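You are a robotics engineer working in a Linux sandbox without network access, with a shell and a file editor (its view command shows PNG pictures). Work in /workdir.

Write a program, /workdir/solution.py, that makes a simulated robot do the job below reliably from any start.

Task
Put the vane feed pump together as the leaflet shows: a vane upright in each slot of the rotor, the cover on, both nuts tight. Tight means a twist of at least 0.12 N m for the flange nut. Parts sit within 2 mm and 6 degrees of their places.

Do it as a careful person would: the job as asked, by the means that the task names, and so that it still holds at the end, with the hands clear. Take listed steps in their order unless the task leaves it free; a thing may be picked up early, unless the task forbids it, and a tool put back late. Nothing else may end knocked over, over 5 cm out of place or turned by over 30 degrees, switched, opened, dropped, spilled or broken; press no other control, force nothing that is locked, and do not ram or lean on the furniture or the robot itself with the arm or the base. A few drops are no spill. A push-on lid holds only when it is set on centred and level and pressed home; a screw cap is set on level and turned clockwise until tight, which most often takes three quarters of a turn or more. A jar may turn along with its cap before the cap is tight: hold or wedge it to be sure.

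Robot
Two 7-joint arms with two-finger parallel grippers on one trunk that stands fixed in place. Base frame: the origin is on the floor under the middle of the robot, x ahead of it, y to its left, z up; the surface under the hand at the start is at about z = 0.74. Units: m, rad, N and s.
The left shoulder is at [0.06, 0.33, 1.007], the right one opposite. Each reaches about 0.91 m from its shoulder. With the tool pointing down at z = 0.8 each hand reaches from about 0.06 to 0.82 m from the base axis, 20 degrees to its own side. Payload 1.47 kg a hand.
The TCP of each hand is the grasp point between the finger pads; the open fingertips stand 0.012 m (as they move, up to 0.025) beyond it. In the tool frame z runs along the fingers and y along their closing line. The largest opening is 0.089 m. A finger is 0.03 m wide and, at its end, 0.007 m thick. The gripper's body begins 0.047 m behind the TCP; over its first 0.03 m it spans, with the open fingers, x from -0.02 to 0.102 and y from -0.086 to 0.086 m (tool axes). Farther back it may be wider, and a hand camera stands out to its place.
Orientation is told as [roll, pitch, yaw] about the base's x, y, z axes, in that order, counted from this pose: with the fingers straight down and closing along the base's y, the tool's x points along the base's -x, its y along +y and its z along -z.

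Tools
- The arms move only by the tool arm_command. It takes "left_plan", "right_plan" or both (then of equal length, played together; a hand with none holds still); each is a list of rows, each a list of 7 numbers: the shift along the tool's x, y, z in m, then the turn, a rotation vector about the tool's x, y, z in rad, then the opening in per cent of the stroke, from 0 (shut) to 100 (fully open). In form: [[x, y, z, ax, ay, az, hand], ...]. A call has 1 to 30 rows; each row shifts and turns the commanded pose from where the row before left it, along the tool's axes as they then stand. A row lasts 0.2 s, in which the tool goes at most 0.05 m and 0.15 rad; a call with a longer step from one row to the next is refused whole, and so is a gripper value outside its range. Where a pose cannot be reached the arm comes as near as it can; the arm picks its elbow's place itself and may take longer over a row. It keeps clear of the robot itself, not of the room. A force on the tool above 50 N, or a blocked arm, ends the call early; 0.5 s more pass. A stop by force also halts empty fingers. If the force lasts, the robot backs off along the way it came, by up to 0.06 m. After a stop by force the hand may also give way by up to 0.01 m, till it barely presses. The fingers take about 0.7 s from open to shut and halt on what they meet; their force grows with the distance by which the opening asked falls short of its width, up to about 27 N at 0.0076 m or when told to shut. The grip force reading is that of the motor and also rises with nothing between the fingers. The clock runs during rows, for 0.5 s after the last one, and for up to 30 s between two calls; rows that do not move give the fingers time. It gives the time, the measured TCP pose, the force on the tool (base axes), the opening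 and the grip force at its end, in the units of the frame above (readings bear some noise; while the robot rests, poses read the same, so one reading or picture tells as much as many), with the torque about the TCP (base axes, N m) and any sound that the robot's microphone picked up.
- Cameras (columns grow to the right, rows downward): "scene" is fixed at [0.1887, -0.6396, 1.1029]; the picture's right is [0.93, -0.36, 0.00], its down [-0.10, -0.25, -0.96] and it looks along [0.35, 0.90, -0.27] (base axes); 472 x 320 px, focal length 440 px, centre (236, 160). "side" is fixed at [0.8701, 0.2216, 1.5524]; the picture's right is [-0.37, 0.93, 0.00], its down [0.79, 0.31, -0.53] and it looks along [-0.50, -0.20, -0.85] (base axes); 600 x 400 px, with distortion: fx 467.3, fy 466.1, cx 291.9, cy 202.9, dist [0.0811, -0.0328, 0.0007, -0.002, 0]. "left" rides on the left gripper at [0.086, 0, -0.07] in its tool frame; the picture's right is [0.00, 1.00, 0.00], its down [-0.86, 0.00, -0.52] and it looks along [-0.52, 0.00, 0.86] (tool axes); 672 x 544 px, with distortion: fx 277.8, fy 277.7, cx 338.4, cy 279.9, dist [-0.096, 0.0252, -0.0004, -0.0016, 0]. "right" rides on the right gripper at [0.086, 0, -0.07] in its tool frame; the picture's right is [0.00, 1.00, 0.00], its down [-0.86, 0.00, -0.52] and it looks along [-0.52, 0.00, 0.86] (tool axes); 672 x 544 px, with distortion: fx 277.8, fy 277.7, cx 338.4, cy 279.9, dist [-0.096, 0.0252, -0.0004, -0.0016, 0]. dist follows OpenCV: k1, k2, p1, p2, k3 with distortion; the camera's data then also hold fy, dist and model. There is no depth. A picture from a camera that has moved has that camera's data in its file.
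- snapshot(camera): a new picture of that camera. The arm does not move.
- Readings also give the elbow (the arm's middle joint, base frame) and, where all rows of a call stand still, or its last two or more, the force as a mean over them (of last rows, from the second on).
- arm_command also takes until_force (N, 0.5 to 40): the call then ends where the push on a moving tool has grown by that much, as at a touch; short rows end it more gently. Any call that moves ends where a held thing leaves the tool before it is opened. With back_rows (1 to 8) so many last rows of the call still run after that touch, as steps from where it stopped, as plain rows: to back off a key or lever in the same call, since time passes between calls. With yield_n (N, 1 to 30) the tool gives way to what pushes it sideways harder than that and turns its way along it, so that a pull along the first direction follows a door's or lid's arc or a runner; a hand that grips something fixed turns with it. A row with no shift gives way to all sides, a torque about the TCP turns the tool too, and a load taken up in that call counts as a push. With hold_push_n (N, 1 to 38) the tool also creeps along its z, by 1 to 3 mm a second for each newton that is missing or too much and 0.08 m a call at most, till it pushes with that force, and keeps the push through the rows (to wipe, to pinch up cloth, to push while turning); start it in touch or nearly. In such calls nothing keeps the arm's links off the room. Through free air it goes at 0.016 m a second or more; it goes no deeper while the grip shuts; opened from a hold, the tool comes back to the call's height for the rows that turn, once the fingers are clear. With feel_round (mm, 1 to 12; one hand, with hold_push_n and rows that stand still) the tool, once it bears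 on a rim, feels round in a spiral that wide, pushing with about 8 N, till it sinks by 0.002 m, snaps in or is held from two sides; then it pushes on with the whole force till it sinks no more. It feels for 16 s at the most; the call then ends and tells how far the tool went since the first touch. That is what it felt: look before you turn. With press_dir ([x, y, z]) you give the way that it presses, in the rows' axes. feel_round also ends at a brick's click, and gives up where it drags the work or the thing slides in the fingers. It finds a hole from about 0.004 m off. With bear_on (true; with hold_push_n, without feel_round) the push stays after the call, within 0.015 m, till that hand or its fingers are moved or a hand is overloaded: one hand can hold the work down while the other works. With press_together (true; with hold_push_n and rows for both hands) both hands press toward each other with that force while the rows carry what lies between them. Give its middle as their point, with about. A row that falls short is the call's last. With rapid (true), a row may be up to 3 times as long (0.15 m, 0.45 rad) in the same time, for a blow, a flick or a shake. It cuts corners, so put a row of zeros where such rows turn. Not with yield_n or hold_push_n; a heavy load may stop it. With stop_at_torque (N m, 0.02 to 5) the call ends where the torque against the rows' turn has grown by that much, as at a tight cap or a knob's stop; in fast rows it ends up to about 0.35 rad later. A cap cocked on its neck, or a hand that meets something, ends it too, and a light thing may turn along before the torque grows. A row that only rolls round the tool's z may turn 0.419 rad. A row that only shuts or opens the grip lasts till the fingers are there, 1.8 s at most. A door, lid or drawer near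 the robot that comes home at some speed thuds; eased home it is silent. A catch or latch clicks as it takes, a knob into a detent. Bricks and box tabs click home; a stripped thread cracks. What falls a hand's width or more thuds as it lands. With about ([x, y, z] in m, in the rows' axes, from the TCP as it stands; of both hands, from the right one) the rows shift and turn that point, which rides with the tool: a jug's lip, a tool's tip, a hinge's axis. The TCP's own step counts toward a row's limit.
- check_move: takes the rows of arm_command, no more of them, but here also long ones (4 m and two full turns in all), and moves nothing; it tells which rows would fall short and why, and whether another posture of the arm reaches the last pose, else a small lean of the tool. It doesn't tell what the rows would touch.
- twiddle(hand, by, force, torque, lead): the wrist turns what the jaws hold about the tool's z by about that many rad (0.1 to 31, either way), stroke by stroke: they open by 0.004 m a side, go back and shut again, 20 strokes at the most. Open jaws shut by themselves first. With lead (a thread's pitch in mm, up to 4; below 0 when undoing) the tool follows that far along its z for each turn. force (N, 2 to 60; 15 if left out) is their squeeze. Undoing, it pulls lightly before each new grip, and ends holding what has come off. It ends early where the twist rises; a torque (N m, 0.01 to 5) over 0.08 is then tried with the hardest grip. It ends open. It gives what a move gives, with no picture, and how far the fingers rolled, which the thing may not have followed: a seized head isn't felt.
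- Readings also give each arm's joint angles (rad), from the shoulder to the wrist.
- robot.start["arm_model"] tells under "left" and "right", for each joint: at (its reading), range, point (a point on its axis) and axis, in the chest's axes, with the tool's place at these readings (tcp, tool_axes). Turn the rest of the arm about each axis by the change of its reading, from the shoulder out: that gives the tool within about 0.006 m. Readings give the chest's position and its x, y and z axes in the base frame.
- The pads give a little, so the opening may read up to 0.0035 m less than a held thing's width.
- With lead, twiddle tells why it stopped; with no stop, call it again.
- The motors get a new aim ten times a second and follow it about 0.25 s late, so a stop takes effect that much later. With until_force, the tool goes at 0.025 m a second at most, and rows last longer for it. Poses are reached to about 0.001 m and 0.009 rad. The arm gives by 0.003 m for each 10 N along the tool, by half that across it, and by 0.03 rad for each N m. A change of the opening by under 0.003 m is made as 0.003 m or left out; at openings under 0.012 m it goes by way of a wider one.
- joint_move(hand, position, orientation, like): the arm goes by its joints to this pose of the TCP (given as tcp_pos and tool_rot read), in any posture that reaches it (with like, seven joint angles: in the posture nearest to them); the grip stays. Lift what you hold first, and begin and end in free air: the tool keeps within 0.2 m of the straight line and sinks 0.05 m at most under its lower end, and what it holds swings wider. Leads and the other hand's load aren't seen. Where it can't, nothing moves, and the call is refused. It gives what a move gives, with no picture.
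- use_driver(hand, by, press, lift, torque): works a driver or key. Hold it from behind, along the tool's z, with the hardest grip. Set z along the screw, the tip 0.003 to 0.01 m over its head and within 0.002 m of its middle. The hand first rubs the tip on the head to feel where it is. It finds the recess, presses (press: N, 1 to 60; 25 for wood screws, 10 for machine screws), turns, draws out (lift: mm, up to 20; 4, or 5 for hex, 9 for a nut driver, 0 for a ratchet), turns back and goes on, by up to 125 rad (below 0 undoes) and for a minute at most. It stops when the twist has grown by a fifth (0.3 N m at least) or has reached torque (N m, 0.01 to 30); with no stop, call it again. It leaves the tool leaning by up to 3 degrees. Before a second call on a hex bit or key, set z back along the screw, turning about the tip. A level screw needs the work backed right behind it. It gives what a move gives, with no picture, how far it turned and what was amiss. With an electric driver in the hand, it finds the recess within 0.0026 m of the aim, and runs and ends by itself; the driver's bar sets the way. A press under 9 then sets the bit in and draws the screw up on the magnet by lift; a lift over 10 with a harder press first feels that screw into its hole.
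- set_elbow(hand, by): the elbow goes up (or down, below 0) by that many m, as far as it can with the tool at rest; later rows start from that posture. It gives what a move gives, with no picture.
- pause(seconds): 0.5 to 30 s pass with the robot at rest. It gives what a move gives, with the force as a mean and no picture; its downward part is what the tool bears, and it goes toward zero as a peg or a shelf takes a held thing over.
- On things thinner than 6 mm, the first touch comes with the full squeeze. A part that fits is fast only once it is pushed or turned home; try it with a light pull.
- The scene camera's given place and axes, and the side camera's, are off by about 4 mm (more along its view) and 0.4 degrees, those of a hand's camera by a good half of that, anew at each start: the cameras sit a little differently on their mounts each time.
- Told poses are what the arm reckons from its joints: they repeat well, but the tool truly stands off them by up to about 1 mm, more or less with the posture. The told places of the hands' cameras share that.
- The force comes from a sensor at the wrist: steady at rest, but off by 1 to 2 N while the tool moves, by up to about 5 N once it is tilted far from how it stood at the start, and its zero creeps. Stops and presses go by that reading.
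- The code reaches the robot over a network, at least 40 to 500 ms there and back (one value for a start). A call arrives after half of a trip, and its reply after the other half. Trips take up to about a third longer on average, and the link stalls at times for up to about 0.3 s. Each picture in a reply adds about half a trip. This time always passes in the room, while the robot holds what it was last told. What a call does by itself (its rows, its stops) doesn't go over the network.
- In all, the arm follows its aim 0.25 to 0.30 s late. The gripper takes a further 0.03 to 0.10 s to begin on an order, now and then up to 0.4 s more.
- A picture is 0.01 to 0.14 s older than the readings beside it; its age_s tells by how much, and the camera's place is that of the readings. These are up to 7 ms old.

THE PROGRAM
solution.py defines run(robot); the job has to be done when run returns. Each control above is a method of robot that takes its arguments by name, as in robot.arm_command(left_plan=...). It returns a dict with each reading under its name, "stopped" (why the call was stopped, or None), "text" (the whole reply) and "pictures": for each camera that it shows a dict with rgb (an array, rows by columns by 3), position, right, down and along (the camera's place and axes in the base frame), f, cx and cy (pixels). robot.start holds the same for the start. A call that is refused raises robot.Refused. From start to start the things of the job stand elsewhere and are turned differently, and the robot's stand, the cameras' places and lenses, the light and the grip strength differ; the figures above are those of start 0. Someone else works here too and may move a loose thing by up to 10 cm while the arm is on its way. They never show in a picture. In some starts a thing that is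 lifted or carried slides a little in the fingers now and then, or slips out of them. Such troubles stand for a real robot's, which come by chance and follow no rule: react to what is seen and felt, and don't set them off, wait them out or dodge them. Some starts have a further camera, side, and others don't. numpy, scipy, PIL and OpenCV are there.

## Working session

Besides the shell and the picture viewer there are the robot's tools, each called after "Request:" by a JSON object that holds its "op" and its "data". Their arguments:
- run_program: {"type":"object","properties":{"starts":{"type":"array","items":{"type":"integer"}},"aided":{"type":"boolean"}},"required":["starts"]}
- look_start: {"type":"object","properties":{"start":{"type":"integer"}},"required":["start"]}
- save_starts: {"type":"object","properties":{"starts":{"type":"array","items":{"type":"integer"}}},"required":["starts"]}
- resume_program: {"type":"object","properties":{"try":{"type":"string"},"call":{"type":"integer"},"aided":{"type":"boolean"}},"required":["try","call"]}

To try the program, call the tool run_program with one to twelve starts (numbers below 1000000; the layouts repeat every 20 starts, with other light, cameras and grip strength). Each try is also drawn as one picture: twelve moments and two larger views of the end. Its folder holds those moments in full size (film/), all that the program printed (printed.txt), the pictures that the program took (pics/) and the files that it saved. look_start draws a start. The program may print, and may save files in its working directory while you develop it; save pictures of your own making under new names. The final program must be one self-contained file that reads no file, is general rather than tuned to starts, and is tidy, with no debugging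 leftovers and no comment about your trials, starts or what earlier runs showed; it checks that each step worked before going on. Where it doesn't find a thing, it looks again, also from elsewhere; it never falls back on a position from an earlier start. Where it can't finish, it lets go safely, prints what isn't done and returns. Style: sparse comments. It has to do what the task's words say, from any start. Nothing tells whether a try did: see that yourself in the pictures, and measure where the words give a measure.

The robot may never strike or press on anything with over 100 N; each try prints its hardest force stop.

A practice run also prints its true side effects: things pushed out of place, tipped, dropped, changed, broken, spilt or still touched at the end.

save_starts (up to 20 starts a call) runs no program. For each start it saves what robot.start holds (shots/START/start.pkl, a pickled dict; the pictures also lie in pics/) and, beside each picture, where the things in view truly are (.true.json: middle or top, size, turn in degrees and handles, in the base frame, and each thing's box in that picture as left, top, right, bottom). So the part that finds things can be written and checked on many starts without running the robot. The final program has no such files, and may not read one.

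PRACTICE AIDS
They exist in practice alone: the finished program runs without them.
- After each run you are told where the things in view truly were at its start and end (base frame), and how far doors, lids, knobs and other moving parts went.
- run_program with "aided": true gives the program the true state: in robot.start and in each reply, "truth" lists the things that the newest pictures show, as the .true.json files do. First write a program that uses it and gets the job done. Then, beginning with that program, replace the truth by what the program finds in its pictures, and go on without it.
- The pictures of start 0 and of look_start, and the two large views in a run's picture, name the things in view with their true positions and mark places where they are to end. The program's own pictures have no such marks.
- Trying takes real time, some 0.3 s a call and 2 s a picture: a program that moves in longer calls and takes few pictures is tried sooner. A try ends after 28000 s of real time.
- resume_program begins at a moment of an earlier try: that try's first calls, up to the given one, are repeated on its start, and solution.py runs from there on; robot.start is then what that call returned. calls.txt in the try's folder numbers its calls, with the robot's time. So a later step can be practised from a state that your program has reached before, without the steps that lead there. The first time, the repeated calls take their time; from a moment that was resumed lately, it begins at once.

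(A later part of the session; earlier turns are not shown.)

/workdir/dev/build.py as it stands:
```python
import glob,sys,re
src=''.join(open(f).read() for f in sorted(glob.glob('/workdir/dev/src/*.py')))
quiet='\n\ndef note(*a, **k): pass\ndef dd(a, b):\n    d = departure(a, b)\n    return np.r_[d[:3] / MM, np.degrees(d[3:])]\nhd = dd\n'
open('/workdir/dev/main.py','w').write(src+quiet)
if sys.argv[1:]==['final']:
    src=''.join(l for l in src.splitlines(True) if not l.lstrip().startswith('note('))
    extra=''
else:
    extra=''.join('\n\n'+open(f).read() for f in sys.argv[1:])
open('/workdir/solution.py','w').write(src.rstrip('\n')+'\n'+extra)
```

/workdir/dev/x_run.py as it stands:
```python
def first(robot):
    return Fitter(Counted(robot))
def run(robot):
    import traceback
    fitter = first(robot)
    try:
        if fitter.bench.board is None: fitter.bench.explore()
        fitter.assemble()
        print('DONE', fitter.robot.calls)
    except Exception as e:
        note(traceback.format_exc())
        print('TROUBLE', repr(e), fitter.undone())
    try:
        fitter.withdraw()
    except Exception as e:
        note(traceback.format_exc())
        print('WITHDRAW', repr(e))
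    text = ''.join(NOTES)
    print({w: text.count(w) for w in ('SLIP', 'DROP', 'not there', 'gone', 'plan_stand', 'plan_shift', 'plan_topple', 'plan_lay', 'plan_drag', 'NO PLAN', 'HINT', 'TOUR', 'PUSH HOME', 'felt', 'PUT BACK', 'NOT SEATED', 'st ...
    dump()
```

```bash
cd /workdir/dev; cat src/70_work.py; sed -n 80,200p x_log.py; cat x_run.py | sed -n 30,100p
```

```text
# ---------------------------------------------------------------- the job

# The opening with which the fingertips press on a fitted part, and the height of that face over its origin.
PRESS = {RING: (43 * MM, 9 * MM), ROTOR: (20 * MM, 9 * MM), VANE: (0.0, 9 * MM), COVER: (0.0, 36.5 * MM),
         NUT: (10 * MM, 6 * MM)}
FLUSH = 2 * MM


class Fitter:
    def __init__(self, robot):
        self.robot, self.bench = robot, Bench(robot)
        self.plan, self.tight = None, 0

    def look_for(self, arm, part):
        """Forget where the part was, and look for it from two sides of where the hand is."""
        bench, spot = self.bench, arm.pose @ (0, 0, fingertip(arm.width))
        bench.loose.remove(part)
        if arm.aim.pos[2] < TRAVEL_Z - 8 * MM:
            arm.rise()
        if arm.aim.tilt < 2:
            arm.turn_down()
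        bench.look_at(arm, spot)

    def approach(self, plan):
        """Bring the open hand over the part, measuring it on the way; True if the plan still holds."""
        bench, arm, part = self.bench, plan.arm, plan.part
        bench.use(arm)
        arm.open(STROKE)
        above = arm.upright((*part.pos[:2], max(TRAVEL_Z, part.top + 0.07)), arm.roll(plan.tool))
        arm.travel(min((above.along(x=-x * MM) for x in (50, 25, 0)), key=lambda pose: arm.effort(pose) == np.inf))
        views = [arm.look()]
        if not bench.locate(part, views):
            return False
        bench.review(views)
        if not has_room(bench, plan):
            return False
        arm.open(plan.opening)
        if not arm.travel(plan.over(18 * MM)):
            bench.mishaps.append((arm, plan.tool))
            return False
        return bench.locate(part, views + [arm.look()]) and has_room(bench, plan)

    def take(self, plan):
        """Pick the part up; True if it is in the hand."""
        arm, grip, tool = plan.arm, plan.grip, plan.tool
        if arm.move(plan.over(), step=0.01, rest=1, until_force=8):
            arm.creep(tool, force=4)
        note("  at part", dd(tool, arm.pose), arm.halted)
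        if np.linalg.norm(arm.pose.pos - tool.pos) < (1.8 * MM if arm.halted else 3 * MM):
            arm.grip(0)
            note("  gripped", arm.width / MM, grip.width / MM, arm.force)
            if arm.holds(grip.width):
                plan.held, arm.load = grip.hold.inv().moved(*(tool.inv() @ arm.pose).pos * (-1, 0, -1)), grip.width
                arm.rise(ahead=max(self.bench.housing.pos[0] - 0.12 - plan.part.pos[0], 0))
                return True
            self.bench.phantoms.append(plan.part.pos)
            arm.grip(plan.opening)
        self.bench.mishaps.append((arm, tool))
        arm.move(plan.over(), step=5 * MM)
        self.look_for(arm, plan.part)
        return False

    def set_down(self, plan):
        """Lower the part on its target till it touches, and let it go."""
        arm, tool = plan.arm, plan.target @ plan.held.inv()
        arm.travel(tool.moved(z=plan.lift + 15 * MM))
        if arm.creep(tool.moved(z=plan.lift + 3 * MM), force=4):
            arm.creep(tool.moved(z=plan.lift - 3 * MM), force=3, step=MM)
        note("  set down", dd(tool, arm.pose), arm.halted, arm.force, arm.width / MM)
        arm.grip(arm.width + 5 * MM)
        if 2 < arm.aim.tilt < PI - 0.2:
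            arm.move(arm.aim.along(z=-25 * MM), step=5 * MM)
        arm.rise()

    def shift(self, plan):
        self.set_down(plan)
        self.look_for(plan.arm, plan.part)

    def drag(self, plan):
        arm = plan.arm
        arm.open(0)
        if arm.move(plan.over(), step=0.01, rest=3, until_force=8):
            if not arm.creep(plan.tool.moved(z=-4 * MM), force=3, step=1.5 * MM):
                note("  on top", dd(plan.tool, arm.pose), arm.halted, arm.force)
                arm.rub(plan.target.pos - stance(plan.part).pos)
                note("  dragged", dd(plan.tool, arm.pose), arm.halted, arm.force)
        self.bench.mishaps.append((arm, plan.tool))
        self.look_for(arm, plan.part)

    def put_back(self, plan):
        """Give the plan up, and set the part down in the open."""
        def cost(place):
            tool = place @ plan.held.inv()
            return plan.arm.effort(tool) + room.cost(tool, plan.grip.width, plan.opening, 5 * MM)[0]

        bench, part = self.bench, plan.part
        note("  PUT BACK")
        bench.mishaps.append((plan.arm, plan.target @ plan.held.inv()))
        if plan.arm.aim.tilt < 2:
            plan.arm.turn_down()
        room = Room(bench.heights(but=part))
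        places = clearings(bench, part, np.eye(3) if part.upright else stance(part).rot)
        plan.target, plan.lift = min(places, key=cost), 0.0
        self.shift(plan)

    def stand(self, plan):
        part = plan.part
        if not plan.arm.turn_level(plan.target @ plan.held.inv()):
            return self.put_back(plan)
        self.set_down(plan)
        part.pose = plan.target if plan.target.tilt < 2 else plan.target.turned(x=PI)
        part.floor = part.foot[2]
        plan.arm.turn_down()

    def sight(self, plan):
        """From one picture, measure the part in the hand; returns the target as this arm sees it."""
        bench, shape = self.bench, plan.part.shape
        view = plan.arm.look()
        part = find_in_hand(shape, plan.held, view, bench.fixed)
        plan.held = view.tool.inv() @ part.pose
        if shape is NUT:
            return plan.target
        change = bench.seen_change(bench.housing, Pose(), view, part, STANDING)
        if shape is VANE:
            change = bench.seen_change(bench.fitted_part(ROTOR), change, view, part, IN_SEAT)
        return change @ plan.target

    def enter(self, plan):
        """Lower the part from over its seat till it is well in; returns the seat as seen, or None."""
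        arm, shape = plan.arm, plan.part.shape
        entry, bottom = ENTRY[shape], plan.lift or -1.5 * MM
        for attempt in range(4):
            target = self.sight(plan)
            tool = target @ plan.held.inv()
            arm.descend(tool.moved(z=bottom), entry + 2 * MM - bottom)
            note("  down", dd(tool, arm.pose), arm.halted, arm.force, arm.width / MM)
            if attempt and arm.pose.pos[2] - tool.pos[2] > INSIDE[shape]:
                arm.feel()
                note("  felt", dd(tool, arm.pose))
            if arm.pose.pos[2] - tool.pos[2] < INSIDE[shape]:
                if shape is VANE:
                    inward = unit((self.bench.fitted_part(ROTOR).pos - plan.target.pos) * (1, 1, 0))
                    arm.creep(arm.aim.moved(*inward * 1.4 * MM), step=0.7 * MM)
                return target
            arm.move(Pose((*arm.aim.pos[:2], tool.pos[2] + entry + 10 * MM), arm.aim.rot), step=5 * MM, rest=2)
        return None

    def insert(self, plan):
        """Bring the part into its seat and let it slide home."""
        arm = plan.arm
        seen = arm.travel(plan.target.moved(z=ENTRY[plan.part.shape] + 10 * MM) @ plan.held.inv()) and self.enter(plan)
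        if not seen:
            return self.put_back(plan)
        arm.grip(arm.width + 5 * MM)
        arm.move(arm.aim.moved(z=22 * MM), step=8 * MM)
        self.settle(arm, plan.part, plan.target, seen)

    def settle(self, arm, part, seat, seen):
        """Press on the part in its seat, which this arm sees at seen; it is fitted if it feels and looks so."""
        shape = part.shape
        height = self.press(arm, shape, seen)
        if shape is not NUT and FLUSH < height < 5 * MM:
            height = self.press(arm, shape, seen, force=20)
        arm.rise()
        fitted = Body(shape, seat.moved(z=height if shape is NUT else 0))
        if -FLUSH < height < (INSIDE[NUT] if shape is NUT else FLUSH) and self.shows(arm, fitted):
            self.bench.loose.remove(part)
            self.bench.fitted.append(fitted)
        else:
            note("  NOT SEATED")
            self.look_for(arm, part)

    def push_home(self, shape):
        """Finish the fitting of a part that lies in its seat; False if there is none."""
        bench = self.bench
        for part, seat in itertools.product(bench.find(shape), bench.seats(shape)):
            sunk = part.pos[2] - seat.pos[2] < INSIDE[shape]
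            if sunk and apart(part.pos, seat.pos) < 2 * MM and part.pose.tilt < 0.1:
                note("PUSH HOME", NAMES[shape], dd(seat, part.pose))
                arm, tool = bench.hand_for((*seat.pos[:2], TRAVEL_Z + 10 * MM))
                arm.travel(tool)
                self.settle(arm, part, seat, seat)
                return True
        return False

    def press(self, arm, shape, seat, force=8):
        """Press on a fitted part with the fingertips; returns how high over its seat it stands."""
        opening, face = PRESS[shape]
        tool = Pose(seat @ (0, 0, face + fingertip(opening)), turn(*swing(arm.aim.rot[:, 2], -UP)) @ arm.aim.rot)
        arm.open(opening)
        arm.move(Pose((*tool.pos[:2], arm.aim.pos[2]), tool.rot))
        if arm.aim.pos[2] < tool.pos[2] + 5 * MM or arm.creep(tool.moved(z=3 * MM), force):
            arm.creep(tool.moved(z=-0.75 * force * MM), force, step=1.5 * MM)
        note("  pressed", (arm.pose.pos[2] - tool.pos[2]) / MM, arm.halted, arm.force, arm.width / MM)
        return arm.pose.pos[2] - tool.pos[2]

    def shows(self, arm, part):
        """Whether the part is to be seen in its seat, from where the hand is or from another side."""
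        arm.open(STROKE)
        first = arm.roll(arm.aim)
        for roll in (first, first + math.copysign(1.2, PI - first)):
            arm.travel(arm.upright((*part.pos[:2], TRAVEL_Z + 10 * MM), roll).along(x=-25 * MM))
            view = arm.look()
            seen = refine(part.shape, part.pose, [view], self.bench.fixed, KNOWN)
            note("  check", dd(part.pose, seen.pose), seen.support, colour_misfit(seen, [view], self.bench.fixed))
            if seen.support > 0.42 and colour_misfit(seen, [view], self.bench.fixed) < 0.3:
                return True
        return False

    def choose(self, shape):
        """The next move toward having a part of this kind in the pump: its plan and its action, or None."""
        bench, best, least = self.bench, None, np.inf
        parts = bench.find(shape)
        if not parts:
            raise Trouble(f"no {NAMES[shape]} is to be found")
        parts = [part for part in parts if part.top > HOUSING_Z] or parts
        options = [(plan_fit, self.insert, 0), (plan_stand, self.stand, 3), (plan_topple, self.shift, 3),
                   (plan_lay, self.shift, 3), (plan_shift, self.shift, 11), (plan_clear, self.shift, 18),
                   (plan_drag, self.drag, 26)]
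        for planner, action, detour in options:
            plan = cheapest(planner(bench, part) for part in parts) if detour < least else None
            if plan and plan.cost + detour < least:
                best, least = (plan, action), plan.cost + detour
                note("", end="") or setattr(self, "planner", planner.__name__)
        note(*((NAMES[best[0].part.shape].upper(), self.planner, best[0].arm.hand, best[0].part.pos / MM, "tilt", round(math.degrees(best[0].part.pose.tilt)), "cost", best[0].cost, "grip", best[0].grip.cost, "lift", best[0].lift / MM) if best else ("NO PLAN",)))
        return best

    def advance(self, shape):
        """Make one move with a part of this kind; parts that cannot be got at are looked for anew."""
        choice = self.choose(shape)
        if not choice:
            for part in self.bench.known(shape):
                self.bench.doubt(part)
            return
        plan, action = choice
        self.plan = plan
        try:
            if self.approach(plan) and (action == self.drag or self.take(plan)):
                action(plan)
        except Slip:
            note("  SLIP", plan.arm.pose.pos / MM)
            self.look_for(plan.arm, plan.part)

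    def fit(self, shape):
        """Get one more part of this kind into the pump."""
        before, pushed = len(self.bench.fitted), False
        for _ in range(24):
            pushed = not pushed and self.push_home(shape)
            if not pushed:
                self.advance(shape)
            if len(self.bench.fitted) > before:
                return
        raise Trouble(f"the {NAMES[shape]} cannot be got into the pump")

    def tighten(self, nut):
        """Run the nut down; True if it came tight and is felt to sit on the cover."""
        bench = self.bench
        seat = Pose((*nut.pos[:2], HOUSING_Z + NUT_SEAT))
        arm, tool = bench.hand_for(seat @ (0, 0, 1.2 * MM + fingertip(14 * MM)))
        height, stop = max(nut.pos[2] - seat.pos[2], 0), ""
        note("TIGHTEN", arm.hand, height / MM)
        arm.open(23 * MM)
        if not (arm.travel(tool.moved(z=height + 20 * MM)) and arm.descend(tool.moved(z=height), 7 * MM)):
            bench.mishaps.append((arm, tool))
            return False
        for _ in range(10):
            stop = arm.twiddle(np.clip((height + 0.6 * MM) / PITCH * 2 * PI, 3, 16))
            height = max(arm.pose.pos[2] - tool.pos[2], 0)
            note("  height", dd(tool, arm.pose))
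            arm.move(Pose(tool.moved(z=height).pos, turn(*swing(arm.aim.rot[:, 2], -UP)) @ arm.aim.rot))
            if stop:
                break
        if height > 1.5 * FLUSH:
            arm.twiddle(-PI)
        else:
            # The twist reads high in a quick stroke, so go on as far as the hardest grip can take the nut.
            stop += arm.twiddle(5, force=60, torque=1.7 * TORQUE)
        arm.grip(23 * MM)
        arm.move(arm.aim.moved(z=16 * MM), step=8 * MM)
        height = self.press(arm, NUT, seat)
        nut.pose = seat.moved(z=height)
        arm.rise()
        return "torque" in stop and height < FLUSH

    def assemble(self):
        while self.bench.to_fit:
            self.fit(self.bench.to_fit[0])
        # Twice round, since each nut shifts the cover under the other.
        for _ in range(2):
            self.tight = sum(any(self.tighten(nut) for _ in range(3)) for nut in self.bench.fitted[-2:])
        if self.tight < 2:
            raise Trouble("a flange nut does not come tight")

    def undone(self):
        parts = [f"fit a {NAMES[shape]}" for shape in self.bench.to_fit]
        return ", ".join(parts + ["tighten a flange nut"] * (2 - self.tight))

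    def withdraw(self):
        """Put down what is still held, and take both hands away."""
        with contextlib.suppress(Slip, self.robot.Refused):
            if self.plan and self.plan.arm.load:
                self.put_back(self.plan)
        for arm in self.bench.arms:
            with contextlib.suppress(Slip, self.robot.Refused):
                arm.park()


def run(robot):
    fitter = Fitter(robot)
    try:
        fitter.bench.explore()
        fitter.assemble()
        print("The pump is assembled and both nuts are tight.")
    except Exception as reason:
        print(f"Stopped: {reason}. Not done: {fitter.undone()}.")
    fitter.withdraw()
def checkpoint(fitter, *more):
    CHECKS[fitter.robot.calls] = __import__('zlib').compress(pickle.dumps(_pack([fitter, *more])))
    note(f'<{fitter.robot.calls}>', end='')

def restore(robot, run, call):
    import glob, zlib
    c = pickle.load(open(sorted(glob.glob(f'/workdir/runs/{run}*/checks.pkl'))[0], 'rb'))[call]
    return _unpack(pickle.loads(zlib.decompress(c)), Counted(robot, call) if robot else None, {})

_dump = dump
def dump():
    _dump()
    pickle.dump(CHECKS, open('checks.pkl', 'wb'))
    open('log.txt', 'w').write(''.join(NOTES))

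def _wrap(name):
    inner = getattr(Fitter, name)
    def outer(self, *a):
        checkpoint(self, name, *a)
        return inner(self, *a)
    setattr(Fitter, name, outer)
for _n in ('choose', 'take', 'insert', 'tighten', 'stand', 'shift', 'look_for', 'push_home'):
    _wrap(_n)
```

```bash
cd /workdir/dev; cat x_run.py; cat x_drop.py; cat lg; python3 build.py x_log.py x_run.py
```

```text
def first(robot):
    return Fitter(Counted(robot))
def run(robot):
    import traceback
    fitter = first(robot)
    try:
        if fitter.bench.board is None: fitter.bench.explore()
        fitter.assemble()
        print('DONE', fitter.robot.calls)
    except Exception as e:
        note(traceback.format_exc())
        print('TROUBLE', repr(e), fitter.undone())
    try:
        fitter.withdraw()
    except Exception as e:
        note(traceback.format_exc())
        print('WITHDRAW', repr(e))
    text = ''.join(NOTES)
    print({w: text.count(w) for w in ('SLIP', 'DROP', 'not there', 'gone', 'plan_stand', 'plan_shift', 'plan_topple', 'plan_lay', 'plan_drag', 'NO PLAN', 'HINT', 'TOUR', 'PUSH HOME', 'felt', 'PUT BACK', 'NOT SEATED', 'straighten', 'REFUSED', 'TRAVEL') if w in text})
    dump()
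RNG = None
_command = Arm.command
def command(self, poses, **options):
    global RNG
    clock = self.robot.last.get('clock', 0)
    if RNG is None:
        RNG = np.random.default_rng(int(self.robot.start['pictures']['left']['rgb'].sum()) + self.robot.calls)
    if not self.load:
        self.drop_at = None
    elif getattr(self, 'drop_at', None) is None:
        self.drop_at = clock + RNG.uniform(1.5, 6.5) if RNG.random() < 0.55 else 1e9
    if self.load and (self.drop_at - clock) / 0.2 < len(poses) - 2:
        k = max(0, int((self.drop_at - clock) / 0.2))
        poses = (poses + [poses[-1]] * 3)[:k + 4]
        rows = self.rows(poses)
        for row in rows[k:]:
            row[6] = min(100.0, 100 * (self.width + 12 * MM) / STROKE)
        self.asked, self.drop_at = rows[-1][6], None
        self.read(self.robot.arm_command(**{self.hand + "_plan": rows}))
        note('  DROP', poses[k + 1].pos / MM)
        return self.track(poses[-1])
    _command(self, poses, **options)
Arm.command = command
#!/usr/bin/env python3
import sys,glob,re
s=open(sorted(glob.glob(f'/workdir/runs/{sys.argv[1]}*'))[0]+'/log.txt').read()
s=re.sub(r' *!\d+ arm_command \{("(left|right) joints allow|.stopped.: "stopped in row \d+ \(\w+ hand\): the force on the tool changed)[^\n]*\n','',s)
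s=re.sub(' +',' ',s).replace('[ ','[').replace(' ]',']')
L=s.splitlines()
if len(sys.argv)>3:
    a=next(i for i,l in enumerate(L) if sys.argv[2] in l); L=L[a:a+int(sys.argv[3])]
elif len(sys.argv)>2: L=[l for l in L if re.search(sys.argv[2],l)]
print('\n'.join(l[:230] for l in L))
```

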